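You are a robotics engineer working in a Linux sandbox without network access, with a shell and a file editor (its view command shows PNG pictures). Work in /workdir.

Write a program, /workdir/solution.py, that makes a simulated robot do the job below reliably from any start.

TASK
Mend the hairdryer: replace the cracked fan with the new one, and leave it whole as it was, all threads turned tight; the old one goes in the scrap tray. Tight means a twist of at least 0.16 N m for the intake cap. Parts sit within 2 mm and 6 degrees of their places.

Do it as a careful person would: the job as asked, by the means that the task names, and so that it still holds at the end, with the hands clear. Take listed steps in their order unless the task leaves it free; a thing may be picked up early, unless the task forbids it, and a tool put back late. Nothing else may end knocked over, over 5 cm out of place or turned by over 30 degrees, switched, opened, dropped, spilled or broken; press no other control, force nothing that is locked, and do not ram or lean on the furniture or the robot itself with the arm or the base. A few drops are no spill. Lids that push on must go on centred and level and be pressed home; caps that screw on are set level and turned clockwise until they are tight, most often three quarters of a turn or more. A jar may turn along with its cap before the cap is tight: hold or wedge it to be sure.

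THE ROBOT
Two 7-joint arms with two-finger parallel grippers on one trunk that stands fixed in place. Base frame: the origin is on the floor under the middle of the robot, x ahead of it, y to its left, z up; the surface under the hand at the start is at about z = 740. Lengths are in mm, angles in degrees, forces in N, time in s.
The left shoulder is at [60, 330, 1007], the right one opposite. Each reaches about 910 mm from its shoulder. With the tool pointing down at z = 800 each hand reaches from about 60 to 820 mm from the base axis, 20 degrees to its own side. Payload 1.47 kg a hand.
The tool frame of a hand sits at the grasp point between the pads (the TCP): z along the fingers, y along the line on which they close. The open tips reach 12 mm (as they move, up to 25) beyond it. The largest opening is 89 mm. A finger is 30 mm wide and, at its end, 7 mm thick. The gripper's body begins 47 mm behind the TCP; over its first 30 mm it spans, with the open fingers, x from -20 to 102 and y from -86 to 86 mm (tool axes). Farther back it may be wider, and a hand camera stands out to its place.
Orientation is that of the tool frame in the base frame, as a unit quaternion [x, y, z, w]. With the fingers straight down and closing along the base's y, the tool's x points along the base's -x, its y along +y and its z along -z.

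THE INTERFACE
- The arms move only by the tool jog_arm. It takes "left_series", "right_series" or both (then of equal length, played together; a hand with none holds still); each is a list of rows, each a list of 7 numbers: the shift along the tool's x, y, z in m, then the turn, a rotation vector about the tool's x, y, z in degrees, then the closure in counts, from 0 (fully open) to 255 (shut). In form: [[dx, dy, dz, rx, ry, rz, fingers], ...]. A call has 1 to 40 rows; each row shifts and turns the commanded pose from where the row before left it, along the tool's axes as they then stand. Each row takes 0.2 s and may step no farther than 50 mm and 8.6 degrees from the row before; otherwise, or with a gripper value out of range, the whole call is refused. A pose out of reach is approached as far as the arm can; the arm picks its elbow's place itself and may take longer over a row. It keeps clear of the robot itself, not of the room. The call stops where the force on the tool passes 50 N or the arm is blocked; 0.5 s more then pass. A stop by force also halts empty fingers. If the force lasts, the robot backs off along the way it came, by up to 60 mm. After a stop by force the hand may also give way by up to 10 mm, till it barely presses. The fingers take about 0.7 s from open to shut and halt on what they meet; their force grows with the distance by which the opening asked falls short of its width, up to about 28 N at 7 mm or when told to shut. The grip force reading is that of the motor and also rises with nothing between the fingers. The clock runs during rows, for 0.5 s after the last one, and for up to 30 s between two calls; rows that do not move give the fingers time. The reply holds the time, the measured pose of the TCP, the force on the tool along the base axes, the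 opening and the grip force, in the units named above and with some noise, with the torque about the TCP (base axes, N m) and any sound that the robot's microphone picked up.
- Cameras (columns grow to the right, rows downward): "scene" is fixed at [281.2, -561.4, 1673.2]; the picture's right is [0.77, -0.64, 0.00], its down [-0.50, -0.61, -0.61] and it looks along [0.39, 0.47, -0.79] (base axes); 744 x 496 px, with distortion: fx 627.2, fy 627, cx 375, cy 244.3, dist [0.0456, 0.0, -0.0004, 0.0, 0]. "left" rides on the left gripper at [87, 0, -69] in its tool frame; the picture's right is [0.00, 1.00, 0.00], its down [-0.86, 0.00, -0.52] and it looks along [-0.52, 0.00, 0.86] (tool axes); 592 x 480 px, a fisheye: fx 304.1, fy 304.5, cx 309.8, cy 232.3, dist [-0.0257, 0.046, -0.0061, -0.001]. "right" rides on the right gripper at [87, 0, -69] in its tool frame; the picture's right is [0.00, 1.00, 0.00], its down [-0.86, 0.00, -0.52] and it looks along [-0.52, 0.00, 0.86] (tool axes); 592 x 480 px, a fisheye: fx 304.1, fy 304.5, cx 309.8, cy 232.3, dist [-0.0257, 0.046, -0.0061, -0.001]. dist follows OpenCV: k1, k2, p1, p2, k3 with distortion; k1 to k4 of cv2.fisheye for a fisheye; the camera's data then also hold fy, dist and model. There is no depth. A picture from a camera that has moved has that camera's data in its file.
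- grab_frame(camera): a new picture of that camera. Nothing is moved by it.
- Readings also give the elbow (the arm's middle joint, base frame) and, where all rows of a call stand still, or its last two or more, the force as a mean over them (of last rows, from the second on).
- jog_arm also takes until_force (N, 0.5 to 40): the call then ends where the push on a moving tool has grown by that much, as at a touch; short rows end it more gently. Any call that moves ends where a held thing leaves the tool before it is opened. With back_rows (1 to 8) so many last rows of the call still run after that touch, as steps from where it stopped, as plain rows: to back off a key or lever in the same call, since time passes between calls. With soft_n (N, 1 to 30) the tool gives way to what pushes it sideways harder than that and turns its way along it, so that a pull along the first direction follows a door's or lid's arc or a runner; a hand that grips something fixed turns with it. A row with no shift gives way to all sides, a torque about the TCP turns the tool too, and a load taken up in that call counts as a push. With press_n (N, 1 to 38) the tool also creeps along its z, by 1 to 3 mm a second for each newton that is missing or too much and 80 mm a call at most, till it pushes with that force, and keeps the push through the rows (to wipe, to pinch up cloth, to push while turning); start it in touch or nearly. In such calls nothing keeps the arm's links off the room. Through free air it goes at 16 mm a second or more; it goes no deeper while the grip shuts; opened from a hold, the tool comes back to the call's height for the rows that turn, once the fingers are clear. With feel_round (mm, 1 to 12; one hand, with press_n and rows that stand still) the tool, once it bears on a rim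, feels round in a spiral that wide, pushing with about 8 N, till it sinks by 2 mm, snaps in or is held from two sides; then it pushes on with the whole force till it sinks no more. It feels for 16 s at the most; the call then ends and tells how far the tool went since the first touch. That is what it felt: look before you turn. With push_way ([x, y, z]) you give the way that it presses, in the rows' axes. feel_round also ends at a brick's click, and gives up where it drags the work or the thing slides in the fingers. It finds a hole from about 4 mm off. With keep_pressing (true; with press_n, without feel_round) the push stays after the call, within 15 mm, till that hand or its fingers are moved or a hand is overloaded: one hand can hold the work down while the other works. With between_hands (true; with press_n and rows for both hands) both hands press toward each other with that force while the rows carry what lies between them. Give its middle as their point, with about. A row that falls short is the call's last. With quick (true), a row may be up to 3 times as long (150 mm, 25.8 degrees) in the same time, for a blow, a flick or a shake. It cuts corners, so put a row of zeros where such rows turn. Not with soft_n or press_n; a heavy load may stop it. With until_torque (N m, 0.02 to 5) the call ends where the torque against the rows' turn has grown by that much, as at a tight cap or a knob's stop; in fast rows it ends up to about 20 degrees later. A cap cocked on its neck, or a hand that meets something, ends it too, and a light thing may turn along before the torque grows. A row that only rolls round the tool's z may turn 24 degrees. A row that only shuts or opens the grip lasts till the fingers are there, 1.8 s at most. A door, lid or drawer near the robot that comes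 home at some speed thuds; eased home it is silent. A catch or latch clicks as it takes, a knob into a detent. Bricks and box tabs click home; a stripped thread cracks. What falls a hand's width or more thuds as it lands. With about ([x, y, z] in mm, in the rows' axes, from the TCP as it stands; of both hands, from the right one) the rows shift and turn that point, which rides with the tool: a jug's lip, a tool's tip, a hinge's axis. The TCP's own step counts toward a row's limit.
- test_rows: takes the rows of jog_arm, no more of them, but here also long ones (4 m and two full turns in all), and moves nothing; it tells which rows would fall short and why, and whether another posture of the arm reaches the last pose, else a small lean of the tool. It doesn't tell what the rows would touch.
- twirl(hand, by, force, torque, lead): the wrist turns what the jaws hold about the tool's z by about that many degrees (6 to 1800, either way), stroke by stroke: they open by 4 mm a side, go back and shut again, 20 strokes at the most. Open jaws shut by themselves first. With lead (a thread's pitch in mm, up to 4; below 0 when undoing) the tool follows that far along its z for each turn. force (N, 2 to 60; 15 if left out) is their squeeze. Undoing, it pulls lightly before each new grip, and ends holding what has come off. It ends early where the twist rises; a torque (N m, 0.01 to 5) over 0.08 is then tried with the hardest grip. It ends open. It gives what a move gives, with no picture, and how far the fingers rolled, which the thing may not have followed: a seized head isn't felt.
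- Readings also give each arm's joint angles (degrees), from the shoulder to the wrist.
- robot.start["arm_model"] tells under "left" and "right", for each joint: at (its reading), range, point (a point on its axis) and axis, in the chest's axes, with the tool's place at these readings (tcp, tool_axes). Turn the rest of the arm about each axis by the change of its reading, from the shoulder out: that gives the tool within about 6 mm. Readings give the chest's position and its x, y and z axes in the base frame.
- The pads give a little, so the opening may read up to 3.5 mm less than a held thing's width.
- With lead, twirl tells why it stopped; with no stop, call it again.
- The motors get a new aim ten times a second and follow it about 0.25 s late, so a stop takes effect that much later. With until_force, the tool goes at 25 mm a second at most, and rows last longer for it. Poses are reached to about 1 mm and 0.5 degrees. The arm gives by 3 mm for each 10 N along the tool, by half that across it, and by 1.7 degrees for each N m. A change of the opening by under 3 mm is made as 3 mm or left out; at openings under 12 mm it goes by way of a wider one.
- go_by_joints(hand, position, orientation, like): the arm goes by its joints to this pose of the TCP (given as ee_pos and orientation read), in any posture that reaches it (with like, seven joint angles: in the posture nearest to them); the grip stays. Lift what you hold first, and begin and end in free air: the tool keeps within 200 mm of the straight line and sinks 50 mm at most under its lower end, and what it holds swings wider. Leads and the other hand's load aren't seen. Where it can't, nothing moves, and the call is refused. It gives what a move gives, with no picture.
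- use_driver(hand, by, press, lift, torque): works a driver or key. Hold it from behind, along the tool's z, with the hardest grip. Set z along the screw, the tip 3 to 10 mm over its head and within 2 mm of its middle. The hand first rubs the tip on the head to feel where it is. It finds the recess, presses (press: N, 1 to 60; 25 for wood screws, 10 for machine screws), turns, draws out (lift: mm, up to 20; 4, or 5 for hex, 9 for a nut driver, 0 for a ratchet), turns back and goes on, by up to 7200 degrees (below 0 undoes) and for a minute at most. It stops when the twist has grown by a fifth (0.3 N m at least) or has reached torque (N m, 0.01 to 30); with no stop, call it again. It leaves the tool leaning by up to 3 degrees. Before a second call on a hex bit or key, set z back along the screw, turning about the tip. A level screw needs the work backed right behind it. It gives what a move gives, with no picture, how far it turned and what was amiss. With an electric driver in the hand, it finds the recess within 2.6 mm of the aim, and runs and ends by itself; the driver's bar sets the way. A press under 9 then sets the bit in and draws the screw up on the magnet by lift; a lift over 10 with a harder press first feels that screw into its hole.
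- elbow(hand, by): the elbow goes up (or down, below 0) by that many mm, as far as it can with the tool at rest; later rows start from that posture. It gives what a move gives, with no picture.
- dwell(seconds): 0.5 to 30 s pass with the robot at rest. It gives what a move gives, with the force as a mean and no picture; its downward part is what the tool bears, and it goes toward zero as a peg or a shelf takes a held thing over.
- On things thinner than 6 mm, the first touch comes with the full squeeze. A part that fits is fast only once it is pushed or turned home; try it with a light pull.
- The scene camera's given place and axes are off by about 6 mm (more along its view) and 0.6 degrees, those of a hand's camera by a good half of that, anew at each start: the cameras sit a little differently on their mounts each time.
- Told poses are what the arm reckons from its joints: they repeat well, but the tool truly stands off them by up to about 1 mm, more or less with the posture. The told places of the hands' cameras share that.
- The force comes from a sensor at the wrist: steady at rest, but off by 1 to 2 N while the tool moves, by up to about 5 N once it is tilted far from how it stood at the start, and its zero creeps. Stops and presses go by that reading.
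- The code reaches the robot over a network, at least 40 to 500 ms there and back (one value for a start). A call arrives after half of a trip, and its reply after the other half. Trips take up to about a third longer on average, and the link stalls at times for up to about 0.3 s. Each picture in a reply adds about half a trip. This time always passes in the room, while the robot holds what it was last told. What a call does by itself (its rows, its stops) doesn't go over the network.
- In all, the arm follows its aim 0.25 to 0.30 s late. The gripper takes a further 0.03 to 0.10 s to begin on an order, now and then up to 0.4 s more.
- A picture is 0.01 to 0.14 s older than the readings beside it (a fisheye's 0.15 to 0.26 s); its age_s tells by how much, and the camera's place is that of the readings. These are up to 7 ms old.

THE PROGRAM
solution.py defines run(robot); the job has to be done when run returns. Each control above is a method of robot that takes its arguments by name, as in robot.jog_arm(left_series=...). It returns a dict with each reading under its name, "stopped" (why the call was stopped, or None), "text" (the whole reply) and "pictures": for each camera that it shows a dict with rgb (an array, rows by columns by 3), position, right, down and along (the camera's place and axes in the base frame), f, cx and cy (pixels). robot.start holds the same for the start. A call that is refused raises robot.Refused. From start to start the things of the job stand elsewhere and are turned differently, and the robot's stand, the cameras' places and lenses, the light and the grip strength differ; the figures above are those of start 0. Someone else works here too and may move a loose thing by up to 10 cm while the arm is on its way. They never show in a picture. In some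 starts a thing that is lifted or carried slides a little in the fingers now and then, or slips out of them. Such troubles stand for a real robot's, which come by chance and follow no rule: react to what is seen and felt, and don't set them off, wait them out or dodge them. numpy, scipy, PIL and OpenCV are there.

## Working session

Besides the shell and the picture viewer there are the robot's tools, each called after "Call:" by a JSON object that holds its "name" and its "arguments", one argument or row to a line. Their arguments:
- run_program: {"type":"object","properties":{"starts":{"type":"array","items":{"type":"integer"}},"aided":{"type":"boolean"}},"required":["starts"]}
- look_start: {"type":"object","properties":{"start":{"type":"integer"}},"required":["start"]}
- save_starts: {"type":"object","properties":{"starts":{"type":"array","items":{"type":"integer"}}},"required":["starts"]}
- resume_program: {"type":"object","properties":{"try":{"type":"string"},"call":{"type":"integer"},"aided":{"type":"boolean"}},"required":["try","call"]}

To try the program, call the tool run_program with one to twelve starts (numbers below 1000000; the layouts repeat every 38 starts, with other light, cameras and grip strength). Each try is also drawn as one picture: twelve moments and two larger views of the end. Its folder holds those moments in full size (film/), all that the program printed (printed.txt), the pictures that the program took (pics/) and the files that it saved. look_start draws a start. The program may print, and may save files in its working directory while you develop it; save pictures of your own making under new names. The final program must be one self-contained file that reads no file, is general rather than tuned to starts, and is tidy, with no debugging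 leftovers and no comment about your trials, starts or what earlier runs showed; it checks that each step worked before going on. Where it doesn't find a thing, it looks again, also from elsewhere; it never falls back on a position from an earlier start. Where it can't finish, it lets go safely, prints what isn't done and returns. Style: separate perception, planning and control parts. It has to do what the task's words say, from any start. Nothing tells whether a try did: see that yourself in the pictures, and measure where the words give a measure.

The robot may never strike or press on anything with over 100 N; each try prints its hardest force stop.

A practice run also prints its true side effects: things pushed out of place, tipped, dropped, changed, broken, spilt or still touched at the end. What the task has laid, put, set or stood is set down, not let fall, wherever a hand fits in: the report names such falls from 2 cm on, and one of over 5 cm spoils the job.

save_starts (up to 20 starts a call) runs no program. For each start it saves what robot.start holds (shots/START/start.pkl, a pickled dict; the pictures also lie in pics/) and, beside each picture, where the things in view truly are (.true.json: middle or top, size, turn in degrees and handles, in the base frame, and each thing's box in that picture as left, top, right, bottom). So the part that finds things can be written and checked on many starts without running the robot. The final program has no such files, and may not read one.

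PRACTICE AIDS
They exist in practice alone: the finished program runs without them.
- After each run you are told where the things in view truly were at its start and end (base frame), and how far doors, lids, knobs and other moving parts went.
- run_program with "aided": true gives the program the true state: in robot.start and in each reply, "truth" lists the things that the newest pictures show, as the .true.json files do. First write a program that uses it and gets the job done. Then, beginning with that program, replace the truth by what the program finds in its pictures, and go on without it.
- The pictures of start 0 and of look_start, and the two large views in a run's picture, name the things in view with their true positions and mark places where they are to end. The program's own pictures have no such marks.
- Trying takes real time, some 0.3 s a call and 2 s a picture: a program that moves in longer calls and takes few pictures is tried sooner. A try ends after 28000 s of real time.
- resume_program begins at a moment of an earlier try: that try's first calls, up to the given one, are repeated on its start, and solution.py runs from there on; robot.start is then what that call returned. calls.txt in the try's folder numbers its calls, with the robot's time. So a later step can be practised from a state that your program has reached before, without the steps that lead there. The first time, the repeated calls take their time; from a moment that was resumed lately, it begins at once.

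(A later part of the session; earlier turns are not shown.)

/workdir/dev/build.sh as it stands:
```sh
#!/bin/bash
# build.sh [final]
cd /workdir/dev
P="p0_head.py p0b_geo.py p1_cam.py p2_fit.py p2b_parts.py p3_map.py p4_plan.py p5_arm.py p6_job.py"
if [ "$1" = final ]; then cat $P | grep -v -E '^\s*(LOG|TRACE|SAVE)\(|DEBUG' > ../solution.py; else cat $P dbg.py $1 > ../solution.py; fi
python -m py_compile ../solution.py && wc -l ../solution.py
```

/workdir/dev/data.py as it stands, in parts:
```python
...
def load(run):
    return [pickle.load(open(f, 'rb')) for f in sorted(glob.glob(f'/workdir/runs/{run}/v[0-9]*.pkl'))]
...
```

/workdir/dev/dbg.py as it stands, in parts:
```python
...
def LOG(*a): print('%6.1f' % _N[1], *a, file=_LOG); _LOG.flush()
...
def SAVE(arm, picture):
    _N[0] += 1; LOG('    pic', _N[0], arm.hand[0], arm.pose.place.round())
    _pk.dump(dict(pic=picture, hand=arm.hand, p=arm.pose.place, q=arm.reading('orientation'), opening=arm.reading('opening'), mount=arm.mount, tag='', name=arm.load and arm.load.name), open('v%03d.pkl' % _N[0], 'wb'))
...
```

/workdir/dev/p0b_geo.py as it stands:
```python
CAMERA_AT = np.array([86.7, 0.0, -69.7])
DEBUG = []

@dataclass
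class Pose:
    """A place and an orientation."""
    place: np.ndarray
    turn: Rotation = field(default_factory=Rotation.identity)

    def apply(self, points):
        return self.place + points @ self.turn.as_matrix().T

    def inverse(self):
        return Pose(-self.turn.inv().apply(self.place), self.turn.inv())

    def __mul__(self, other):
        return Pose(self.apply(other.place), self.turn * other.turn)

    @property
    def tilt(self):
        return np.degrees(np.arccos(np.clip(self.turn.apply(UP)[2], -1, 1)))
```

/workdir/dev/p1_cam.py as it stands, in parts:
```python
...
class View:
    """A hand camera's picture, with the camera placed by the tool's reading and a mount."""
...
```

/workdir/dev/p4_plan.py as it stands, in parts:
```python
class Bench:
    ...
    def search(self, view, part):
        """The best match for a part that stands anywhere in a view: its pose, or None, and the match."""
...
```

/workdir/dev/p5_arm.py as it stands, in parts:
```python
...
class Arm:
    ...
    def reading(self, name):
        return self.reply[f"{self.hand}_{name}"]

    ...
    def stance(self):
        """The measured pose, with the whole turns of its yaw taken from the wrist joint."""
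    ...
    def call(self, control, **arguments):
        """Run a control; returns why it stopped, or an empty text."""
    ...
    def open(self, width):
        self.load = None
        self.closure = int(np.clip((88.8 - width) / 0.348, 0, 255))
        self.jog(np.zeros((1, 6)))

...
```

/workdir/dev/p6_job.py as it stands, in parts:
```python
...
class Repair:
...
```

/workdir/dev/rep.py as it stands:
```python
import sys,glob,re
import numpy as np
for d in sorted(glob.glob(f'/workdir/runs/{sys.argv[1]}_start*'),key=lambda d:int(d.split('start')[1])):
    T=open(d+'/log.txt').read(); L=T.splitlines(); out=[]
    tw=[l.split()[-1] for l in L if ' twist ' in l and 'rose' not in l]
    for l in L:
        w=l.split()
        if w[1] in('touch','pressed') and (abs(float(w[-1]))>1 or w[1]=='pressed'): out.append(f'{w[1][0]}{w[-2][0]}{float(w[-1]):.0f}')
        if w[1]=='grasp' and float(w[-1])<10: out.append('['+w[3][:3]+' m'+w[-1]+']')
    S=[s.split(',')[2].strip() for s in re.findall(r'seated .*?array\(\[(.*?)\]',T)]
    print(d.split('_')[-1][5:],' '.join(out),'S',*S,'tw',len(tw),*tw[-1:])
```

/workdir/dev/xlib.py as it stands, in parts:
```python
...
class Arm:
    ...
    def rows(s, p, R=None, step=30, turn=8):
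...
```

View /tmp/m.png

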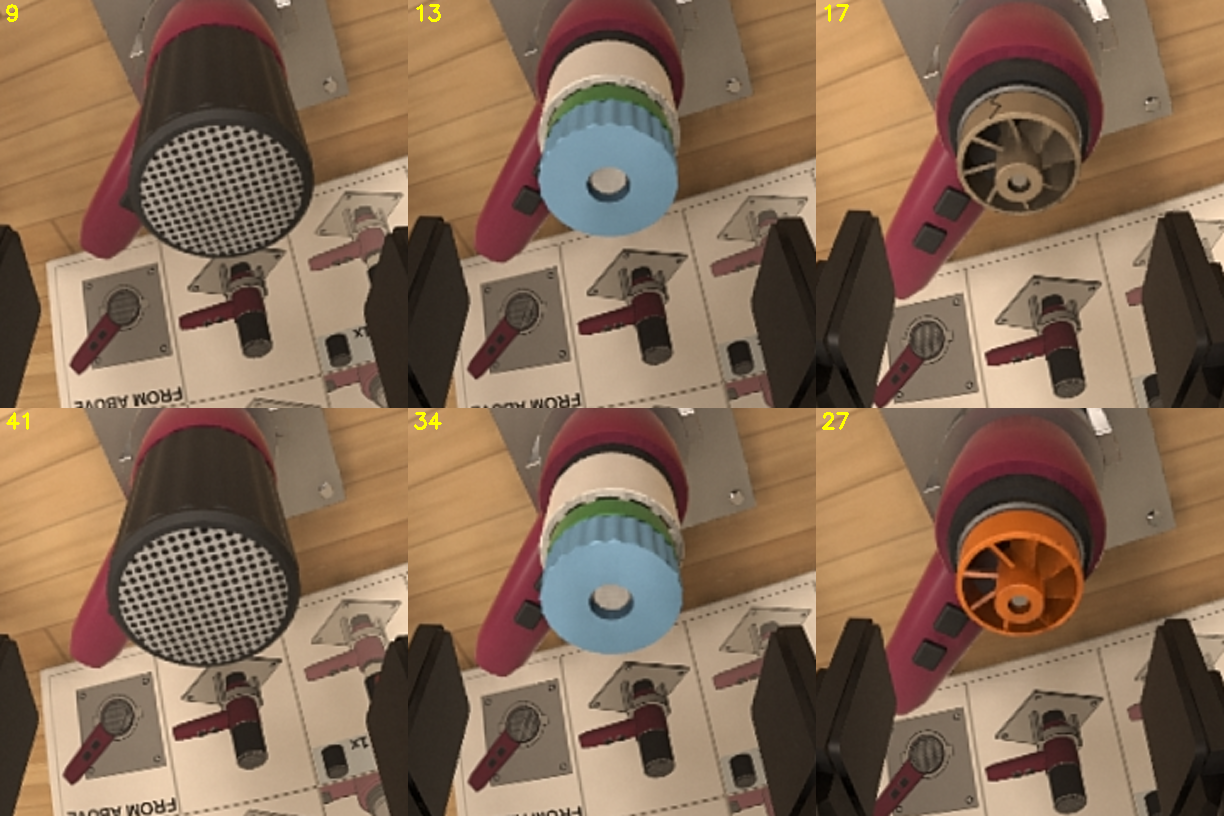

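Call:
{"name": "run_program", "arguments": {
  "starts": [86,87,88,89,90,91,92,93,94,95,96,97]
}}

```text
start 86: the program ran to its end; ended at 597 s after 224 calls; force stops 0; side effects: none; picture: runs/022_start86/film.png
truly, at the start (base frame, mm): new fan middle [512.0, 239.0, 751.0], turned -170.0 degrees; intake cap middle [655.0, 100.0, 901.0], turned -90.0 degrees; scrap top [675.0, -210.0, 744.0], turned -90.0 degrees; sediment cartridge middle [405.0, 100.0, 782.0], turned -101.0 degrees
truly, at the end (base frame, mm): intake cap middle [655.0, 100.0, 901.0], turned 142.0 degrees; cracked fan middle [681.0, -209.0, 755.0], turned 121.0 degrees; scrap top [675.0, -210.0, 744.0], turned -90.0 degrees; scrap tray middle [675.0, -210.0, 754.0], turned -90.0 degrees; sediment cartridge middle [405.0, 100.0, 782.0], turned -101.0 degrees
Trying again: the intake cap has moved.
The new fan is in, the cap is tight and the cracked fan is in the scrap tray.

start 87: the program ran to its end; ended at 431 s after 164 calls; force stops 0; side effects: none; picture: runs/022_start87/film.png
truly, at the start (base frame, mm): new fan middle [559.0, 4.0, 751.0], turned -120.0 degrees; intake cap middle [655.0, -50.0, 901.0], turned -90.0 degrees; scrap top [675.0, -360.0, 744.0], turned -90.0 degrees; sediment cartridge middle [405.0, -50.0, 782.0], turned -101.0 degrees
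truly, at the end (base frame, mm): new fan middle [655.0, -50.0, 890.0], turned -145.0 degrees; intake cap middle [655.0, -50.0, 901.0], turned -90.0 degrees; cracked fan middle [679.0, -362.0, 755.0], turned -104.0 degrees; scrap top [675.0, -360.0, 744.0], turned -90.0 degrees; scrap tray middle [675.0, -360.0, 754.0], turned -90.0 degrees
The new fan is in, the cap is tight and the cracked fan is in the scrap tray.

start 88: the program ran to its end; ended at 552 s after 220 calls; force stops 0; side effects: none; picture: runs/022_start88/film.png
truly, at the start (base frame, mm): new fan middle [530.0, 155.0, 751.0], turned -168.0 degrees; intake cap middle [655.0, 50.0, 901.0], turned -90.0 degrees; scrap top [675.0, -260.0, 744.0], turned -90.0 degrees; sediment cartridge middle [405.0, 50.0, 782.0], turned -101.0 degrees
truly, at the end (base frame, mm): intake cap middle [655.0, 50.0, 901.0], turned 89.0 degrees; cracked fan middle [680.0, -261.0, 755.0], turned -147.0 degrees; scrap top [675.0, -260.0, 744.0], turned -90.0 degrees; scrap tray middle [675.0, -260.0, 754.0], turned -90.0 degrees
The new fan is in, the cap is tight and the cracked fan is in the scrap tray.

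start 89: the program ran to its end; ended at 515 s after 217 calls; force stops 0; side effects: none; picture: runs/022_start89/film.png
truly, at the start (base frame, mm): new fan middle [611.0, 256.0, 751.0], turned 7.0 degrees; intake cap middle [655.0, 100.0, 901.0], turned -90.0 degrees; scrap top [675.0, -210.0, 744.0], turned -90.0 degrees; sediment cartridge middle [405.0, 100.0, 782.0], turned -101.0 degrees
truly, at the end (base frame, mm): intake cap middle [655.0, 100.0, 901.0], turned 83.0 degrees; cracked fan middle [680.0, -209.0, 755.0], turned 122.0 degrees; scrap top [675.0, -210.0, 744.0], turned -90.0 degrees; scrap tray middle [675.0, -210.0, 754.0], turned -90.0 degrees; sediment cartridge middle [405.0, 100.0, 782.0], turned -101.0 degrees
The new fan is in, the cap is tight and the cracked fan is in the scrap tray.

start 90: the program ran to its end; ended at 456 s after 203 calls; force stops 0; side effects: none; picture: runs/022_start90/film.png
truly, at the start (base frame, mm): new fan middle [552.0, 385.0, 751.0], turned -13.0 degrees; intake cap middle [605.0, 150.0, 901.0], turned -90.0 degrees; scrap top [625.0, -160.0, 744.0], turned -90.0 degrees; sediment cartridge middle [355.0, 150.0, 782.0], turned -101.0 degrees
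truly, at the end (base frame, mm): intake cap middle [605.0, 150.0, 901.0], turned 87.0 degrees; cracked fan middle [630.0, -160.0, 755.0], turned -121.0 degrees; scrap top [625.0, -160.0, 744.0], turned -90.0 degrees; sediment cartridge middle [355.0, 150.0, 782.0], turned -101.0 degrees; scrap tray middle [625.0, -160.0, 754.0], turned -90.0 degrees
Trying again: the cracked fan slipped out of the fingers.
The new fan is in, the cap is tight and the cracked fan is in the scrap tray.

start 91: the program ran to its end; ended at 604 s after 214 calls; force stops 0; side effects: none; picture: runs/022_start91/film.png
truly, at the start (base frame, mm): new fan middle [584.0, 191.0, 751.0], turned -55.0 degrees; intake cap middle [655.0, 100.0, 901.0], turned -90.0 degrees; scrap top [675.0, -210.0, 744.0], turned -90.0 degrees; sediment cartridge middle [405.0, 100.0, 782.0], turned -101.0 degrees
truly, at the end (base frame, mm): intake cap middle [655.0, 100.0, 901.0], turned 88.0 degrees; cracked fan middle [681.0, -209.0, 755.0], turned 122.0 degrees; scrap top [675.0, -210.0, 744.0], turned -90.0 degrees; scrap tray middle [675.0, -210.0, 754.0], turned -90.0 degrees; sediment cartridge middle [405.0, 100.0, 782.0], turned -101.0 degrees
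The new fan is in, the cap is tight and the cracked fan is in the scrap tray.

start 92: the program ran to its end; ended at 516 s after 236 calls; force stops 0; side effects: none; picture: runs/022_start92/film.png
truly, at the start (base frame, mm): new fan middle [514.0, 86.0, 751.0], turned 173.0 degrees; intake cap middle [655.0, 50.0, 901.0], turned -90.0 degrees; scrap top [675.0, -260.0, 744.0], turned -90.0 degrees; sediment cartridge middle [405.0, 50.0, 782.0], turned -101.0 degrees
truly, at the end (base frame, mm): intake cap middle [655.0, 50.0, 901.0], turned 90.0 degrees; cracked fan middle [679.0, -261.0, 755.0], turned -147.0 degrees; scrap top [675.0, -260.0, 744.0], turned -90.0 degrees; scrap tray middle [675.0, -260.0, 754.0], turned -90.0 degrees
The new fan is in, the cap is tight and the cracked fan is in the scrap tray.

start 93: the program ran to its end; ended at 449 s after 171 calls; force stops 0; side effects: none; picture: runs/022_start93/film.png
truly, at the start (base frame, mm): new fan middle [663.0, 261.0, 751.0], turned 1.0 degrees; intake cap middle [605.0, 50.0, 901.0], turned -90.0 degrees; scrap top [625.0, -260.0, 744.0], turned -90.0 degrees; sediment cartridge middle [355.0, 50.0, 782.0], turned -101.0 degrees
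truly, at the end (base frame, mm): intake cap middle [605.0, 50.0, 901.0], turned 90.0 degrees; cracked fan middle [624.0, -259.0, 755.0], turned -117.0 degrees; scrap top [625.0, -260.0, 744.0], turned -90.0 degrees; scrap tray middle [625.0, -260.0, 754.0], turned -90.0 degrees
The new fan is in, the cap is tight and the cracked fan is in the scrap tray.

start 94: the program ran to its end; ended at 456 s after 178 calls; force stops 0; side effects: none; picture: runs/022_start94/film.png
truly, at the start (base frame, mm): new fan middle [613.0, 252.0, 751.0], turned 112.0 degrees; intake cap middle [605.0, 50.0, 901.0], turned -90.0 degrees; scrap top [625.0, -260.0, 744.0], turned -90.0 degrees; sediment cartridge middle [355.0, 50.0, 782.0], turned -101.0 degrees
truly, at the end (base frame, mm): intake cap middle [605.0, 50.0, 901.0], turned 84.0 degrees; cracked fan middle [630.0, -261.0, 755.0], turned -117.0 degrees; scrap top [625.0, -260.0, 744.0], turned -90.0 degrees; scrap tray middle [625.0, -260.0, 754.0], turned -90.0 degrees
Trying again: the intake cap has moved.
The new fan is in, the cap is tight and the cracked fan is in the scrap tray.

start 95: the program ran to its end; ended at 580 s after 217 calls; force stops 0; side effects: none; picture: runs/022_start95/film.png
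truly, at the start (base frame, mm): new fan middle [548.0, 215.0, 751.0], turned 134.0 degrees; intake cap middle [605.0, 100.0, 901.0], turned -90.0 degrees; scrap top [625.0, -210.0, 744.0], turned -90.0 degrees; sediment cartridge middle [355.0, 100.0, 782.0], turned -101.0 degrees
truly, at the end (base frame, mm): intake cap middle [605.0, 100.0, 901.0], turned 89.0 degrees; cracked fan middle [626.0, -208.0, 755.0], turned 118.0 degrees; scrap top [625.0, -210.0, 744.0], turned -90.0 degrees; scrap tray middle [625.0, -210.0, 754.0], turned -90.0 degrees; sediment cartridge middle [355.0, 100.0, 782.0], turned -101.0 degrees
The new fan is in, the cap is tight and the cracked fan is in the scrap tray.

start 96: the program ran to its end; ended at 569 s after 218 calls; force stops 0; side effects: none; picture: runs/022_start96/film.png
truly, at the start (base frame, mm): new fan middle [585.0, 228.0, 751.0], turned 129.0 degrees; intake cap middle [655.0, 100.0, 901.0], turned -90.0 degrees; scrap top [675.0, -210.0, 744.0], turned -90.0 degrees; sediment cartridge middle [405.0, 100.0, 782.0], turned -101.0 degrees
truly, at the end (base frame, mm): intake cap middle [655.0, 100.0, 901.0], turned 89.0 degrees; cracked fan middle [681.0, -209.0, 755.0], turned 123.0 degrees; scrap top [675.0, -210.0, 744.0], turned -90.0 degrees; scrap tray middle [675.0, -210.0, 754.0], turned -90.0 degrees; sediment cartridge middle [405.0, 100.0, 782.0], turned -101.0 degrees
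The new fan is in, the cap is tight and the cracked fan is in the scrap tray.

start 97: the program ran to its end; ended at 520 s after 220 calls; force stops 0; side effects: none; picture: runs/022_start97/film.png
truly, at the start (base frame, mm): new fan middle [498.0, 76.0, 751.0], turned 73.0 degrees; intake cap middle [605.0, 100.0, 901.0], turned -90.0 degrees; scrap top [625.0, -210.0, 744.0], turned -90.0 degrees; sediment cartridge middle [355.0, 100.0, 782.0], turned -101.0 degrees
truly, at the end (base frame, mm): intake cap middle [605.0, 100.0, 901.0], turned 89.0 degrees; cracked fan middle [630.0, -210.0, 755.0], turned 108.0 degrees; scrap top [625.0, -210.0, 744.0], turned -90.0 degrees; scrap tray middle [625.0, -210.0, 754.0], turned -90.0 degrees; sediment cartridge middle [355.0, 100.0, 782.0], turned -101.0 degrees
The new fan is in, the cap is tight and the cracked fan is in the scrap tray.
```

Call:
{"name": "run_program", "arguments": {
  "starts": [98,99,100,101,102,103,104,105,106,107,108,109]
}}

```text
start 98: the program ran to its end; ended at 448 s after 171 calls; force stops 0; side effects: none; picture: runs/023_start98/film.png
truly, at the start (base frame, mm): new fan middle [525.0, 246.0, 751.0], turned -178.0 degrees; intake cap middle [605.0, 50.0, 901.0], turned -90.0 degrees; scrap top [625.0, -260.0, 744.0], turned -90.0 degrees; sediment cartridge middle [355.0, 50.0, 782.0], turned -101.0 degrees
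truly, at the end (base frame, mm): intake cap middle [605.0, 50.0, 901.0], turned 93.0 degrees; cracked fan middle [629.0, -260.0, 755.0], turned -118.0 degrees; scrap top [625.0, -260.0, 744.0], turned -90.0 degrees; scrap tray middle [625.0, -260.0, 754.0], turned -90.0 degrees
The new fan is in, the cap is tight and the cracked fan is in the scrap tray.

start 99: the program ran to its end; ended at 524 s after 218 calls; force stops 0; side effects: none; picture: runs/023_start99/film.png
truly, at the start (base frame, mm): new fan middle [499.0, 259.0, 751.0], turned -53.0 degrees; intake cap middle [655.0, 100.0, 901.0], turned -90.0 degrees; scrap top [675.0, -210.0, 744.0], turned -90.0 degrees; sediment cartridge middle [405.0, 100.0, 782.0], turned -101.0 degrees
truly, at the end (base frame, mm): intake cap middle [655.0, 100.0, 901.0], turned 88.0 degrees; cracked fan middle [682.0, -208.0, 755.0], turned 123.0 degrees; scrap top [675.0, -210.0, 744.0], turned -90.0 degrees; scrap tray middle [675.0, -210.0, 754.0], turned -90.0 degrees; sediment cartridge middle [405.0, 100.0, 782.0], turned -101.0 degrees
The new fan is in, the cap is tight and the cracked fan is in the scrap tray.

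start 100: the program ran to its end; ended at 421 s after 170 calls; force stops 0; side effects: none; picture: runs/023_start100/film.png
truly, at the start (base frame, mm): new fan middle [625.0, 190.0, 751.0], turned 131.0 degrees; intake cap middle [605.0, 50.0, 901.0], turned -90.0 degrees; scrap top [625.0, -260.0, 744.0], turned -90.0 degrees; sediment cartridge middle [355.0, 50.0, 782.0], turned -101.0 degrees
truly, at the end (base frame, mm): intake cap middle [605.0, 50.0, 901.0], turned 89.0 degrees; cracked fan middle [630.0, -260.0, 755.0], turned -117.0 degrees; scrap top [625.0, -260.0, 744.0], turned -90.0 degrees; scrap tray middle [625.0, -260.0, 754.0], turned -90.0 degrees
The new fan is in, the cap is tight and the cracked fan is in the scrap tray.

start 101: the program ran to its end; ended at 418 s after 168 calls; force stops 0; side effects: none; picture: runs/023_start101/film.png
truly, at the start (base frame, mm): new fan middle [487.0, 159.0, 751.0], turned 54.0 degrees; intake cap middle [605.0, 50.0, 901.0], turned -90.0 degrees; scrap top [625.0, -260.0, 744.0], turned -90.0 degrees; sediment cartridge middle [355.0, 50.0, 782.0], turned -101.0 degrees
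truly, at the end (base frame, mm): intake cap middle [605.0, 50.0, 901.0], turned 90.0 degrees; cracked fan middle [630.0, -261.0, 755.0], turned -118.0 degrees; scrap top [625.0, -260.0, 744.0], turned -90.0 degrees; scrap tray middle [625.0, -260.0, 754.0], turned -90.0 degrees
The new fan is in, the cap is tight and the cracked fan is in the scrap tray.

start 102: the program ran to its end; ended at 435 s after 168 calls; force stops 0; side effects: none; picture: runs/023_start102/film.png
truly, at the start (base frame, mm): new fan middle [680.0, 147.0, 751.0], turned -62.0 degrees; intake cap middle [605.0, 50.0, 901.0], turned -90.0 degrees; scrap top [625.0, -260.0, 744.0], turned -90.0 degrees; sediment cartridge middle [355.0, 50.0, 782.0], turned -101.0 degrees
truly, at the end (base frame, mm): intake cap middle [605.0, 50.0, 901.0], turned 90.0 degrees; cracked fan middle [630.0, -260.0, 755.0], turned -117.0 degrees; scrap top [625.0, -260.0, 744.0], turned -90.0 degrees; scrap tray middle [625.0, -260.0, 754.0], turned -90.0 degrees
The new fan is in, the cap is tight and the cracked fan is in the scrap tray.

start 103: the program ran to its end; ended at 458 s after 174 calls; force stops 0; side effects: none; picture: runs/023_start103/film.png
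truly, at the start (base frame, mm): new fan middle [468.0, 205.0, 751.0], turned -62.0 degrees; intake cap middle [605.0, 0.0, 901.0], turned -90.0 degrees; scrap top [625.0, -310.0, 744.0], turned -90.0 degrees; sediment cartridge middle [355.0, 0.0, 782.0], turned -101.0 degrees
truly, at the end (base frame, mm): intake cap middle [605.0, 0.0, 901.0], turned 90.0 degrees; cracked fan middle [624.0, -311.0, 755.0], turned -119.0 degrees; scrap top [625.0, -310.0, 744.0], turned -90.0 degrees; scrap tray middle [625.0, -310.0, 754.0], turned -90.0 degrees
The new fan is in, the cap is tight and the cracked fan is in the scrap tray.

start 104: the program ran to its end; ended at 457 s after 187 calls; force stops 0; side effects: none; picture: runs/023_start104/film.png
truly, at the start (base frame, mm): new fan middle [683.0, 68.0, 751.0], turned 170.0 degrees; intake cap middle [605.0, -50.0, 901.0], turned -90.0 degrees; scrap top [625.0, -360.0, 744.0], turned -90.0 degrees; sediment cartridge middle [355.0, -50.0, 782.0], turned -101.0 degrees
truly, at the end (base frame, mm): new fan middle [605.0, -50.0, 890.0], turned 55.0 degrees; fan guard middle [605.0, -50.0, 900.0], turned -97.0 degrees; lint screen middle [605.0, -50.0, 910.0], turned -94.0 degrees; air filter middle [605.0, -50.0, 922.0], turned -94.0 degrees; intake cap middle [605.0, -50.0, 901.0], turned -95.0 degrees; cracked fan middle [625.0, -362.0, 755.0], turned -106.0 degrees; scrap top [625.0, -360.0, 744.0], turned -90.0 degrees; scrap tray middle [625.0, -360.0, 754.0], turned -90.0 degrees
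Trying again: the new fan slipped out of the fingers.
The new fan is in, the cap is tight and the cracked fan is in the scrap tray.

start 105: the program ran to its end; ended at 494 s after 219 calls; force stops 0; side effects: none; picture: runs/023_start105/film.png
truly, at the start (base frame, mm): new fan middle [521.0, 67.0, 751.0], turned -46.0 degrees; intake cap middle [655.0, 50.0, 901.0], turned -90.0 degrees; scrap top [675.0, -260.0, 744.0], turned -90.0 degrees; sediment cartridge middle [405.0, 50.0, 782.0], turned -101.0 degrees
truly, at the end (base frame, mm): intake cap middle [655.0, 50.0, 901.0], turned 89.0 degrees; cracked fan middle [679.0, -259.0, 755.0], turned -147.0 degrees; scrap top [675.0, -260.0, 744.0], turned -90.0 degrees; scrap tray middle [675.0, -260.0, 754.0], turned -90.0 degrees
The new fan is in, the cap is tight and the cracked fan is in the scrap tray.

start 106: the program ran to its end; ended at 490 s after 184 calls; force stops 0; side effects: none; picture: runs/023_start106/film.png
truly, at the start (base frame, mm): new fan middle [628.0, 138.0, 751.0], turned -177.0 degrees; intake cap middle [605.0, 0.0, 901.0], turned -90.0 degrees; scrap top [625.0, -310.0, 744.0], turned -90.0 degrees; sediment cartridge middle [355.0, 0.0, 782.0], turned -101.0 degrees
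truly, at the end (base frame, mm): intake cap middle [605.0, 0.0, 901.0], turned 90.0 degrees; cracked fan middle [630.0, -310.0, 755.0], turned -119.0 degrees; scrap top [625.0, -310.0, 744.0], turned -90.0 degrees; scrap tray middle [625.0, -310.0, 754.0], turned -90.0 degrees
Trying again: the new fan has moved.
The new fan is in, the cap is tight and the cracked fan is in the scrap tray.

start 107: the program ran to its end; ended at 514 s after 212 calls; force stops 0; side effects: none; picture: runs/023_start107/film.png
truly, at the start (base frame, mm): new fan middle [597.0, 219.0, 751.0], turned -142.0 degrees; intake cap middle [655.0, 100.0, 901.0], turned -90.0 degrees; scrap top [675.0, -210.0, 744.0], turned -90.0 degrees; sediment cartridge middle [405.0, 100.0, 782.0], turned -101.0 degrees
truly, at the end (base frame, mm): intake cap middle [655.0, 100.0, 901.0], turned 88.0 degrees; cracked fan middle [675.0, -208.0, 755.0], turned 115.0 degrees; scrap top [675.0, -210.0, 744.0], turned -90.0 degrees; scrap tray middle [675.0, -210.0, 754.0], turned -90.0 degrees; sediment cartridge middle [405.0, 100.0, 782.0], turned -101.0 degrees
The new fan is in, the cap is tight and the cracked fan is in the scrap tray.

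start 108: the program ran to its end; ended at 429 s after 173 calls; force stops 0; side effects: none; picture: runs/023_start108/film.png
truly, at the start (base frame, mm): new fan middle [549.0, 228.0, 751.0], turned -172.0 degrees; intake cap middle [605.0, 50.0, 901.0], turned -90.0 degrees; scrap top [625.0, -260.0, 744.0], turned -90.0 degrees; sediment cartridge middle [355.0, 50.0, 782.0], turned -101.0 degrees
truly, at the end (base frame, mm): intake cap middle [605.0, 50.0, 901.0], turned 89.0 degrees; cracked fan middle [630.0, -259.0, 755.0], turned -117.0 degrees; scrap top [625.0, -260.0, 744.0], turned -90.0 degrees; scrap tray middle [625.0, -260.0, 754.0], turned -90.0 degrees
The new fan is in, the cap is tight and the cracked fan is in the scrap tray.

start 109: the program ran to its end; ended at 636 s after 233 calls; force stops 0; side effects: none; picture: runs/023_start109/film.png
truly, at the start (base frame, mm): new fan middle [622.0, 248.0, 751.0], turned 108.0 degrees; intake cap middle [655.0, 100.0, 901.0], turned -90.0 degrees; scrap top [675.0, -210.0, 744.0], turned -90.0 degrees; sediment cartridge middle [405.0, 100.0, 782.0], turned -101.0 degrees
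truly, at the end (base frame, mm): intake cap middle [655.0, 100.0, 901.0], turned 84.0 degrees; cracked fan middle [676.0, -209.0, 755.0], turned 79.0 degrees; scrap top [675.0, -210.0, 744.0], turned -90.0 degrees; scrap tray middle [675.0, -210.0, 754.0], turned -90.0 degrees; sediment cartridge middle [405.0, 100.0, 782.0], turned -101.0 degrees
Trying again: the cracked fan slipped out of the fingers.
The new fan is in, the cap is tight and the cracked fan is in the scrap tray.
```

```bash
cd /workdir/dev && python rep.py 022 | cut -c1-200; python rep.py 023 | cut -c1-200
```

```text
86  S 0.5 0.9 1.4 tw 7 0.45
87 [fan m4.1] S 0.2 0.2 0.9 tw 8 0.49
88 tf19 pf18 pf-0 S 0.2 0.6 1. tw 9 0.66
89 tf19 pf10 pf-0 tg4 pg-0 S 0.6 0.4 0.4 tw 9 0.44
90  S 0.9 0.5 0.5 tw 9 0.63
91 [fan m-3.6] S 1.7 1. 1.3 tw 7 0.48
92  S 0.4 0.3 1. tw 9 0.7
93  S 0.9 -0.1 0.5 tw 10 0.51
94  S -0.3 -0.2 0.4 tw 7 0.4
95  S 0.3 0.4 0.7 tw 11 0.43
96 tf19 pf7 pf-0 S 0.3 0. 0.7 tw 7 0.38
97 [fan m-1.8] tf20 pf20 pf-0 S 0.5 0.4 0.3 tw 8 0.4
98 tf19 pf7 pf-1 S 0.3 0.5 -1.8 tw 9 0.37
99  S 0.8 0.4 0.2 tw 9 0.58
100  S -0.1 -0.2 0.4 tw 8 0.76
101  S 0.1 -0.3 0.8 tw 7 0.45
102 [fan m0.5] S 0.5 0.1 0.9 tw 6 0.44
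103  S -0.3 0.1 0.6 tw 8 0.48
104 tf19 pf10 pf-1 S 0.5 -0.1 0.8 tw 10 0.43
105  S 0.5 0.3 1.6 tw 8 0.37
106  S 0.2 -0. 0.9 tw 7 0.38
107  S 1. 0.8 0.5 tw 7 0.37
108 tf19 pf14 pf-0 S 0. -0.1 0.7 tw 9 0.43
109  S 0.6 -0.2 0.3 tw 9 0.63
```

```bash
cd /workdir/runs; for s in 022_start90 023_start104 023_start109; do echo $s; grep -B3 -A2 "left the tool" $s/log.txt | grep -v PRINT | cut -c1-130; done; grep -h " hold " 02[123]_*/log.txt | awk '{s=$0; sub(/.*\[ */,"",s); sub(/\]/,"",s); split(s,v," "); b=($3=="intake")?55:26; if (v[3]-b>2.1||v[3]-b<-2.1||v[4]>2) print $1,$3,v[1],v[3]-b,v[4]}' | tr '\n' ';'
```

```text
022_start90
 233.8     pic 23 r [446.  24. 766.]
 237.5     pic 24 r [446.  24. 797.]
 237.5 hold cracked fan [ 0.4  0.3 26.4] 0.0
 240.1     r jog {} [ 572.4 -104.   813.5] o 0.0 F [-0.1, -0.6, -0.4] Mz 0.0 stopped in row 9 (right hand): the held thing left th
 247.4     pic 25 r [ 573. -104.  940.]
023_start104
 234.1     pic 23 l [684.  69. 766.]
 237.8     pic 24 l [684.  69. 797.]
 237.8 hold new fan [-1.1  0.3 26.5] 0.2
 245.6     l jog {} [610.4  93.4 853.3] o 0.0 F [-0.1, -0.5, 0.5] Mz 0.0 stopped in row 12 (left hand): the held thing left the to
 252.2     pic 25 l [611.  94. 939.]
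023_start109
 347.4     pic 31 r [496. -22. 766.]
 352.1     pic 32 r [496. -22. 796.]
 352.1 hold cracked fan [ 0.1  0.5 26.3] 0.2
 356.3     r jog {} [ 580.9 -109.2  840.2] o 0.0 F [-0.1, -0.3, -0.2] Mz -0.01 stopped in row 11 (right hand): the held thing left
 364.9     pic 33 r [ 581. -109.  940.]
327.6 cracked 0.6 0.3 2.4;354.4 cracked 0.7 1.5 2.3;126.7 intake -0.9 2.4 1.0;142.6 intake -1. 2.4 1.0;175.1 fan -0.5 5.4 2.8;
```

```bash
cd /workdir/dev && cat > inj.py <<'E'

# practice only: let the load go at a random moment of a carry, to exercise the recovery
import random as _rn, inspect as _ins
_jog = Arm.jog; _R = [None]; _CNT = {}; _PEND = [None]
PROB, MAXN, ONLY = 0.6, 2, None
def _jog2(self, rows, **options):
    if _R[0] is None: _R[0] = _rn.Random(int(abs(self.robot.start['pictures']['left']['cx'] * 1000) + self.robot.start['left_ee_pos'][0] * 10))
    fr = [f.function for f in _ins.stack(0)]
    if self.load and 'sweep' in fr and len(rows) > 5 and (not ONLY or self.load.name in ONLY):
        key = (self.load.name, 'refit' in fr)
        if _CNT.get(key, 0) < MAXN and _R[0].random() < PROB:
            k = _R[0].randrange(3, len(rows) - 1)
            p = self.pose
            for r in rows[:k]: p = p * Pose(np.array(r[:3]) * 1000, Rotation.from_rotvec(r[3:6], degrees=True))
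            if np.linalg.norm(p.place[:2] - _JOB[0].bench.axis) > 75:
                _CNT[key] = _CNT.get(key, 0) + 1
                wide = int((88.8 - self.load.width - 14) / 0.348)
                full = [[*map(float, r), 255 if i < k - 1 else wide] for i, r in enumerate(rows[:k + 1])] + [[0, 0, 0, 0, 0, 0, wide]] * 4 + [[0, 0, 0, 0, 0, 0, 255]] * 5
                name = self.load.name; _PEND[0] = name
                LOG('INJECT', name, p.place.round())
                try:
                    return self.call(self.robot.jog_arm, **{f"{self.hand}_series": full})
                finally:
                    self.aim = self.stance()
    return _jog(self, rows, **options)
Arm.jog = _jog2
_JOB = [None]; _init = Repair.__init__
def _init2(self, robot): _JOB[0] = self; _init(self, robot)
Repair.__init__ = _init2
def _look(self):
    r = self.robot.grab_frame(camera=self.hand); picture = r["pictures"][self.hand]
    SAVE(self, picture)
    _pk.dump(r.get('truth'), open('t%03d.pkl' % _N[0], 'wb'))
    if _PEND[0] and r.get('truth'):
        T = [t for t in r['truth'] if t['name'] == _PEND[0] or (_PEND[0] == 'fan guard' and t['name'] in ('lint screen', 'air filter'))]
        if T: LOG('LANDED', *[(t['name'], t['centre'], t['tilt']) for t in T]); _PEND[0] = None
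    return View(picture, self.pose, self.reading("opening"), self.mount)
Arm.look = _look
E
./build.sh inj.py
```

```text
1124 ../solution.py
```

Call:
{"name": "run_program", "arguments": {
  "starts": [0,1,2,3,4,5,6,7],
  "aided": true
}}

```text
start 0: the program ran to its end; ended at 550 s after 238 calls; force stops 0; side effects: none; picture: runs/024_start0/film.png
truly, at the start (base frame, mm): new fan middle [567.0, 68.0, 751.0], turned 18.0 degrees; intake cap middle [655.0, -50.0, 901.0], turned -90.0 degrees; scrap top [675.0, -360.0, 744.0], turned -90.0 degrees; sediment cartridge middle [405.0, -50.0, 782.0], turned -101.0 degrees
truly, at the end (base frame, mm): new fan middle [655.0, -50.0, 890.0], turned 20.0 degrees; intake cap middle [655.0, -50.0, 901.0], turned -32.0 degrees; cracked fan middle [680.0, -360.0, 755.0], turned 165.0 degrees; scrap top [675.0, -360.0, 744.0], turned -90.0 degrees; scrap tray middle [675.0, -360.0, 754.0], turned -90.0 degrees
Trying again: the cracked fan slipped out of the fingers.
Trying again: the cracked fan slipped out of the fingers.
Trying again: the fan guard slipped out of the fingers.
Trying again: the intake cap slipped out of the fingers.
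The new fan is in, the cap is tight and the cracked fan is in the scrap tray.

start 1: the program ran to its end; ended at 385 s after 189 calls; force stops 0; side effects: none; picture: runs/024_start1/film.png
truly, at the start (base frame, mm): new fan middle [686.0, 171.0, 751.0], turned 172.0 degrees; intake cap middle [605.0, 50.0, 901.0], turned -90.0 degrees; scrap top [625.0, -260.0, 744.0], turned -90.0 degrees; sediment cartridge middle [355.0, 50.0, 782.0], turned -101.0 degrees
truly, at the end (base frame, mm): new fan middle [686.0, 171.0, 751.0], turned 172.0 degrees; fan guard middle [605.0, 50.0, 900.0], turned -90.0 degrees; lint screen middle [605.0, 50.0, 910.0], turned -90.0 degrees; air filter middle [605.0, 50.0, 922.0], turned -90.0 degrees; intake cap middle [551.0, 252.0, 769.0], turned 168.0 degrees; scrap top [625.0, -260.0, 744.0], turned -90.0 degrees; scrap tray middle [625.0, -260.0, 754.0], turned -90.0 degrees
Trying again: the intake cap slipped out of the fingers.
Trying again: the intake cap slipped out of the fingers.
Trying again: the intake cap has moved.
Trying again: the intake cap has moved.
Trying again: the intake cap has moved.
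Trying again: the intake cap has moved.
Trying again: the intake cap has moved.
Trying again: the intake cap has moved.
Trying again: the intake cap has moved.
Trying again: the intake cap has moved.
Stopped: the intake cap couldn't be handled. Not done: unscrew the intake cap; lift off the guard with its filters; put the cracked fan in the scrap tray; fit the new fan; refit the guard with its filters; screw the intake cap on tight.

start 2: the program ran to its end; ended at 785 s after 324 calls; force stops 0; side effects: hd scrap was pushed out of place; picture: runs/024_start2/film.png
truly, at the start (base frame, mm): new fan middle [524.0, 99.0, 751.0], turned 132.0 degrees; intake cap middle [655.0, 100.0, 901.0], turned -90.0 degrees; scrap top [675.0, -210.0, 744.0], turned -90.0 degrees; sediment cartridge middle [405.0, 100.0, 782.0], turned -101.0 degrees
truly, at the end (base frame, mm): intake cap middle [655.0, 100.0, 901.0], turned 171.0 degrees; cracked fan middle [495.0, -320.0, 755.0], turned -161.0 degrees; scrap top [494.0, -315.0, 744.0], turned -133.0 degrees; scrap tray middle [494.0, -315.0, 754.0], turned -133.0 degrees; sediment cartridge middle [405.0, 100.0, 782.0], turned -101.0 degrees
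Trying again: the intake cap slipped out of the fingers.
Trying again: the fan guard slipped out of the fingers.
Trying again: the fan guard slipped out of the fingers.
Trying again: the cracked fan slipped out of the fingers.
Trying again: the cracked fan slipped out of the fingers.
Trying again: the fan guard slipped out of the fingers.
The new fan is in, the cap is tight and the cracked fan is in the scrap tray.

start 3: the program ran to its end; ended at 315 s after 147 calls; force stops 0; side effects: none; picture: runs/024_start3/film.png
truly, at the start (base frame, mm): new fan middle [552.0, 177.0, 751.0], turned -26.0 degrees; intake cap middle [655.0, 100.0, 901.0], turned -90.0 degrees; scrap top [675.0, -210.0, 744.0], turned -90.0 degrees; sediment cartridge middle [405.0, 100.0, 782.0], turned -101.0 degrees
truly, at the end (base frame, mm): new fan middle [552.0, 177.0, 751.0], turned -26.0 degrees; fan guard middle [441.0, 361.0, 766.0], turned -51.0 degrees; lint screen middle [476.0, 406.0, 745.0], turned -54.0 degrees; air filter middle [477.0, 400.0, 757.0], turned -54.0 degrees; intake cap middle [595.0, 310.0, 776.0], turned -125.0 degrees; cracked fan middle [655.0, 100.0, 890.0], turned -90.0 degrees; scrap top [675.0, -210.0, 744.0], turned -90.0 degrees; sediment cartridge middle [405.0, 100.0, 782.0], turned -101.0 degrees; scrap tray middle [675.0, -210.0, 754.0], turned -90.0 degrees
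Trying again: the intake cap slipped out of the fingers.
Trying again: something is in the way under the fan guard.
Trying again: the fan guard doesn't show in the fingers.
Trying again: the fan guard doesn't show in the fingers.
Trying again: the fan guard doesn't show in the fingers.
Trying again: the fan guard doesn't show in the fingers.
Trying again: the fan guard doesn't show in the fingers.
Trying again: the fan guard doesn't show in the fingers.
Trying again: the fan guard doesn't show in the fingers.
Trying again: the fan guard doesn't show in the fingers.
Trying again: the fan guard doesn't show in the fingers.
Stopped: the fan guard couldn't be handled. Not done: lift off the guard with its filters; put the cracked fan in the scrap tray; fit the new fan; refit the guard with its filters; screw the intake cap on tight.

start 4: the program ran to its end; ended at 417 s after 212 calls; force stops 0; side effects: none; picture: runs/024_start4/film.png
truly, at the start (base frame, mm): new fan middle [506.0, 72.0, 751.0], turned -85.0 degrees; intake cap middle [655.0, -50.0, 901.0], turned -90.0 degrees; scrap top [675.0, -360.0, 744.0], turned -90.0 degrees; sediment cartridge middle [405.0, -50.0, 782.0], turned -101.0 degrees
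truly, at the end (base frame, mm): new fan middle [506.0, 72.0, 751.0], turned -85.0 degrees; fan guard middle [475.0, -420.0, 766.0], turned -129.0 degrees; lint screen middle [475.0, -420.0, 776.0], turned -129.0 degrees; air filter middle [475.0, -420.0, 788.0], turned -129.0 degrees; intake cap middle [522.0, -210.0, 776.0], turned -101.0 degrees; cracked fan middle [679.0, -315.0, 755.0], turned -108.0 degrees; scrap top [675.0, -360.0, 744.0], turned -90.0 degrees; scrap tray middle [675.0, -360.0, 754.0], turned -90.0 degrees
Trying again: the fan guard slipped out of the fingers.
Trying again: the fan guard slipped out of the fingers.
Trying again: the cracked fan slipped out of the fingers.
Trying again: the fingers met something beside the cracked fan.
Trying again: the fingers met something beside the cracked fan.
Trying again: the fingers met something beside the cracked fan.
Trying again: the fingers met something beside the cracked fan.
Trying again: the fingers met something beside the cracked fan.
Trying again: the fingers met something beside the cracked fan.
Trying again: the fingers met something beside the cracked fan.
Trying again: the fingers met something beside the cracked fan.
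Trying again: the fingers met something beside the cracked fan.
Stopped: the cracked fan couldn't be handled. Not done: put the cracked fan in the scrap tray; fit the new fan; refit the guard with its filters; screw the intake cap on tight.

start 5: the program ran to its end; ended at 592 s after 219 calls; force stops 0; side effects: none; picture: runs/024_start5/film.png
truly, at the start (base frame, mm): new fan middle [595.0, 208.0, 751.0], turned -23.0 degrees; intake cap middle [605.0, 50.0, 901.0], turned -90.0 degrees; scrap top [625.0, -260.0, 744.0], turned -90.0 degrees; sediment cartridge middle [355.0, 50.0, 782.0], turned -101.0 degrees
truly, at the end (base frame, mm): intake cap middle [605.0, 50.0, 901.0], turned -163.0 degrees; cracked fan middle [630.0, -261.0, 755.0], turned -112.0 degrees; scrap top [625.0, -260.0, 744.0], turned -90.0 degrees; scrap tray middle [625.0, -260.0, 754.0], turned -90.0 degrees
Trying again: the intake cap slipped out of the fingers.
Trying again: the intake cap doesn't show in the fingers.
Trying again: the cracked fan slipped out of the fingers.
Trying again: the fan guard slipped out of the fingers.
The new fan is in, the cap is tight and the cracked fan is in the scrap tray.

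start 6: the program ran to its end; ended at 1007 s after 388 calls; force stops 0; side effects: none; picture: runs/024_start6/film.png
truly, at the start (base frame, mm): new fan middle [584.0, 357.0, 751.0], turned -61.0 degrees; intake cap middle [655.0, 150.0, 901.0], turned -90.0 degrees; scrap top [675.0, -160.0, 744.0], turned -90.0 degrees; sediment cartridge middle [405.0, 150.0, 782.0], turned -101.0 degrees
truly, at the end (base frame, mm): fan guard middle [656.0, 150.0, 900.0], turned 47.0 degrees; lint screen middle [656.0, 150.0, 910.0], turned -10.0 degrees; air filter middle [656.0, 151.0, 922.0], turned -31.0 degrees; intake cap middle [565.0, 329.0, 776.0], turned 159.0 degrees; cracked fan middle [675.0, -160.0, 755.0], turned -127.0 degrees; scrap top [675.0, -160.0, 744.0], turned -90.0 degrees; sediment cartridge middle [405.0, 150.0, 782.0], turned -101.0 degrees; scrap tray middle [675.0, -160.0, 754.0], turned -90.0 degrees
Trying again: the intake cap slipped out of the fingers.
Trying again: the fan guard slipped out of the fingers.
Trying again: the cracked fan slipped out of the fingers.
Trying again: the cracked fan slipped out of the fingers.
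Trying again: the new fan has moved.
Trying again: the new fan slipped out of the fingers.
Trying again: the fan guard slipped out of the fingers.
Trying again: the intake cap stopped 60 mm short of its place.
Trying again: the intake cap stopped 61 mm short of its place.
Trying again: the intake cap stopped 60 mm short of its place.
Trying again: the intake cap stopped 60 mm short of its place.
Trying again: the intake cap stopped 61 mm short of its place.
Trying again: the intake cap stopped 60 mm short of its place.
Trying again: the intake cap stopped 60 mm short of its place.
Trying again: the intake cap stopped 60 mm short of its place.
Trying again: the intake cap stopped 60 mm short of its place.
Stopped: the intake cap couldn't be handled. Not done: screw the intake cap on tight.

start 7: the program ran to its end; ended at 1058 s after 391 calls; force stops 0; side effects: none; picture: runs/024_start7/film.png
truly, at the start (base frame, mm): new fan middle [642.0, 198.0, 751.0], turned 118.0 degrees; intake cap middle [605.0, 0.0, 901.0], turned -90.0 degrees; scrap top [625.0, -310.0, 744.0], turned -90.0 degrees; sediment cartridge middle [355.0, 0.0, 782.0], turned -101.0 degrees
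truly, at the end (base frame, mm): fan guard middle [606.0, 0.0, 900.0], turned 88.0 degrees; intake cap middle [516.0, 179.0, 776.0], turned 174.0 degrees; cracked fan middle [625.0, -309.0, 755.0], turned -63.0 degrees; scrap top [625.0, -310.0, 744.0], turned -90.0 degrees; scrap tray middle [625.0, -310.0, 754.0], turned -90.0 degrees
Trying again: the intake cap slipped out of the fingers.
Trying again: the cracked fan slipped out of the fingers.
Trying again: the cracked fan slipped out of the fingers.
Trying again: the fan guard slipped out of the fingers.
Trying again: the fan guard slipped out of the fingers.
Trying again: the fan guard slipped out of the fingers.
Trying again: the intake cap slipped out of the fingers.
Trying again: the intake cap slipped out of the fingers.
Trying again: the intake cap stopped 59 mm short of its place.
Trying again: the intake cap stopped 60 mm short of its place.
Trying again: the intake cap stopped 60 mm short of its place.
Trying again: the intake cap stopped 60 mm short of its place.
Trying again: the intake cap stopped 60 mm short of its place.
Trying again: the intake cap stopped 61 mm short of its place.
Trying again: the intake cap stopped 60 mm short of its place.
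Trying again: the intake cap stopped 61 mm short of its place.
Stopped: the intake cap couldn't be handled. Not done: screw the intake cap on tight.
```

```bash
cd /workdir/runs; for d in 024_*; do echo "== $d"; grep -E "INJECT|LANDED" $d/log.txt | sed -e 's/\.0//g' -e "s/[][(),']//g" | awk '{$1="";printf "%s%s", $0, ($2=="LANDED"?"\n":"")}' | sed -e 's/INJECT//' -e 's/LANDED/->/' ; done
```

```text
== 024_start0
  cracked fan 665. -169. 924. -> cracked fan 663 -153 751 0
  cracked fan 664. -195. 908. -> cracked fan 677 -181 751 0
  fan guard 525. -319. 836. -> fan guard 525 -325 766 0 lint screen 526 -324 776 0 air filter 526 -324 788 0
  intake cap 579. -146. 958. -> intake cap 576 -147 776 0
== 024_start1
  intake cap 554. 152. 933. -> intake cap 554 150 776 0
  intake cap 539. 179. 903. -> intake cap 551 252 769 90
== 024_start2
  intake cap 596. 216. 904. -> intake cap 596 213 776 0
  fan guard 666. 214. 924. -> fan guard 667 208 766 0 lint screen 667 209 776 0 air filter 667 209 788 0
  fan guard 667. 208. 910. -> fan guard 668 205 766 0 lint screen 668 204 776 0 air filter 668 204 788 0
  cracked fan 638. -168. 913. -> cracked fan 660 -162 755 0
  cracked fan 512. -272. 826. -> cracked fan 490 -279 755 0
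  fan guard 677. 337. 840. -> fan guard 681 349 766 0 lint screen 681 350 776 0 air filter 681 350 788 0
== 024_start3
  intake cap 620. 218. 926. -> intake cap 623 214 776 0
  fan guard 480. 390. 802. -> fan guard 471 395 766 0 lint screen 471 395 776 0 air filter 471 395 789 0
  fan guard 480. 418. 985.== 024_start4
  fan guard 591. -181. 896. -> fan guard 595 -172 766 0 lint screen 595 -172 776 0 air filter 595 -172 788 0
  fan guard 565. -235. 859. -> fan guard 621 -212 766 0 lint screen 621 -212 776 0 air filter 621 -212 788 0
  cracked fan 678. -336. 826. -> cracked fan 679 -315 755 0
== 024_start5
  intake cap 535. 186. 837. -> intake cap 533 186 776 0
  intake cap 480. 289. 826. -> intake cap 480 286 776 0
  cracked fan 630. -261. 827. -> cracked fan 633 -268 755 0
  fan guard 611. 161. 925. -> fan guard 606 164 766 0 lint screen 606 164 776 0 air filter 605 164 788 0
== 024_start6
  intake cap 562. 214. 904. -> intake cap 546 329 776 180
  fan guard 696. 265. 891. -> fan guard 694 261 766 0 lint screen 694 261 776 0 air filter 694 261 788 0
  fan guard 698. 274. 801. -> fan guard 724 337 766 0 lint screen 724 337 776 0 air filter 724 337 788 0
  cracked fan 530. 53. 800. -> cracked fan 547 56 751 0
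  cracked fan 588. -13. 814. -> cracked fan 585 2 751 0
  new fan 627. 247. 934. -> new fan 625 253 751 0
  fan guard 704. 288. 874. -> fan guard 707 294 766 0 lint screen 707 294 776 0 air filter 707 294 788 0
== 024_start7
  intake cap 563. 68. 1005. -> intake cap 639 343 776 180
  fan guard 551. 315. 795. -> fan guard 551 314 766 0 lint screen 551 314 776 0 air filter 551 314 789 0
  cracked fan 617. -191. 861. -> cracked fan 616 -189 751 0
  cracked fan 622. -275. 826. -> cracked fan 620 -340 755 0
  fan guard 579. 145. 911. -> fan guard 579 146 766 0 lint screen 579 146 776 0 air filter 579 146 788 0
  fan guard 587. 94. 927. -> fan guard 583 94 766 0 lint screen 583 93 776 0 air filter 583 93 788 0
  fan guard 590. 141. 852. -> fan guard 587 133 766 0 lint screen 587 132 776 0 air filter 587 132 788 0
  intake cap 558. 78. 1005. -> intake cap 563 318 776 180
  intake cap 588. 121. 955. -> intake cap 588 127 776 180
```

```bash
cd /workdir/dev && for s in 1 6 7; do echo s$s; grep -E -A5 "LANDED.*cap.*, (90|180)" ../runs/024_start$s/log.txt | grep "pic " | awk '{printf "%s ", $3}'; done; python - <<'E'
import pickle,cv2,numpy as np,re
ims=[]
for s in (1,6,7):
    L=open(f'/workdir/runs/024_start{s}/log.txt').read().splitlines()
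    i=[k for k,l in enumerate(L) if re.search(r'LANDED.*cap.*, (90|180)',l)][0]
    n=int(L[i-1].split()[2])
    for k in (n,n+1,n+3):
        im=pickle.load(open(f'/workdir/runs/024_start{s}/v{k:03d}.pkl','rb'))['pic']['rgb'].copy()
        im=cv2.resize(im,None,fx=.7,fy=.7,interpolation=cv2.INTER_AREA); cv2.putText(im,f'{s}:{k}',(5,20),0,.7,(255,255,0),2); ims.append(im)
cv2.imwrite('/tmp/m.png',np.vstack([np.hstack(ims[i:i+3]) for i in range(0,len(ims),3)])[...,::-1])
E
```

```text
s1
17 18 19 s6
12 13 14 15 s7
12 13 14 15 70 71 72 73 75 76 77 78 
```

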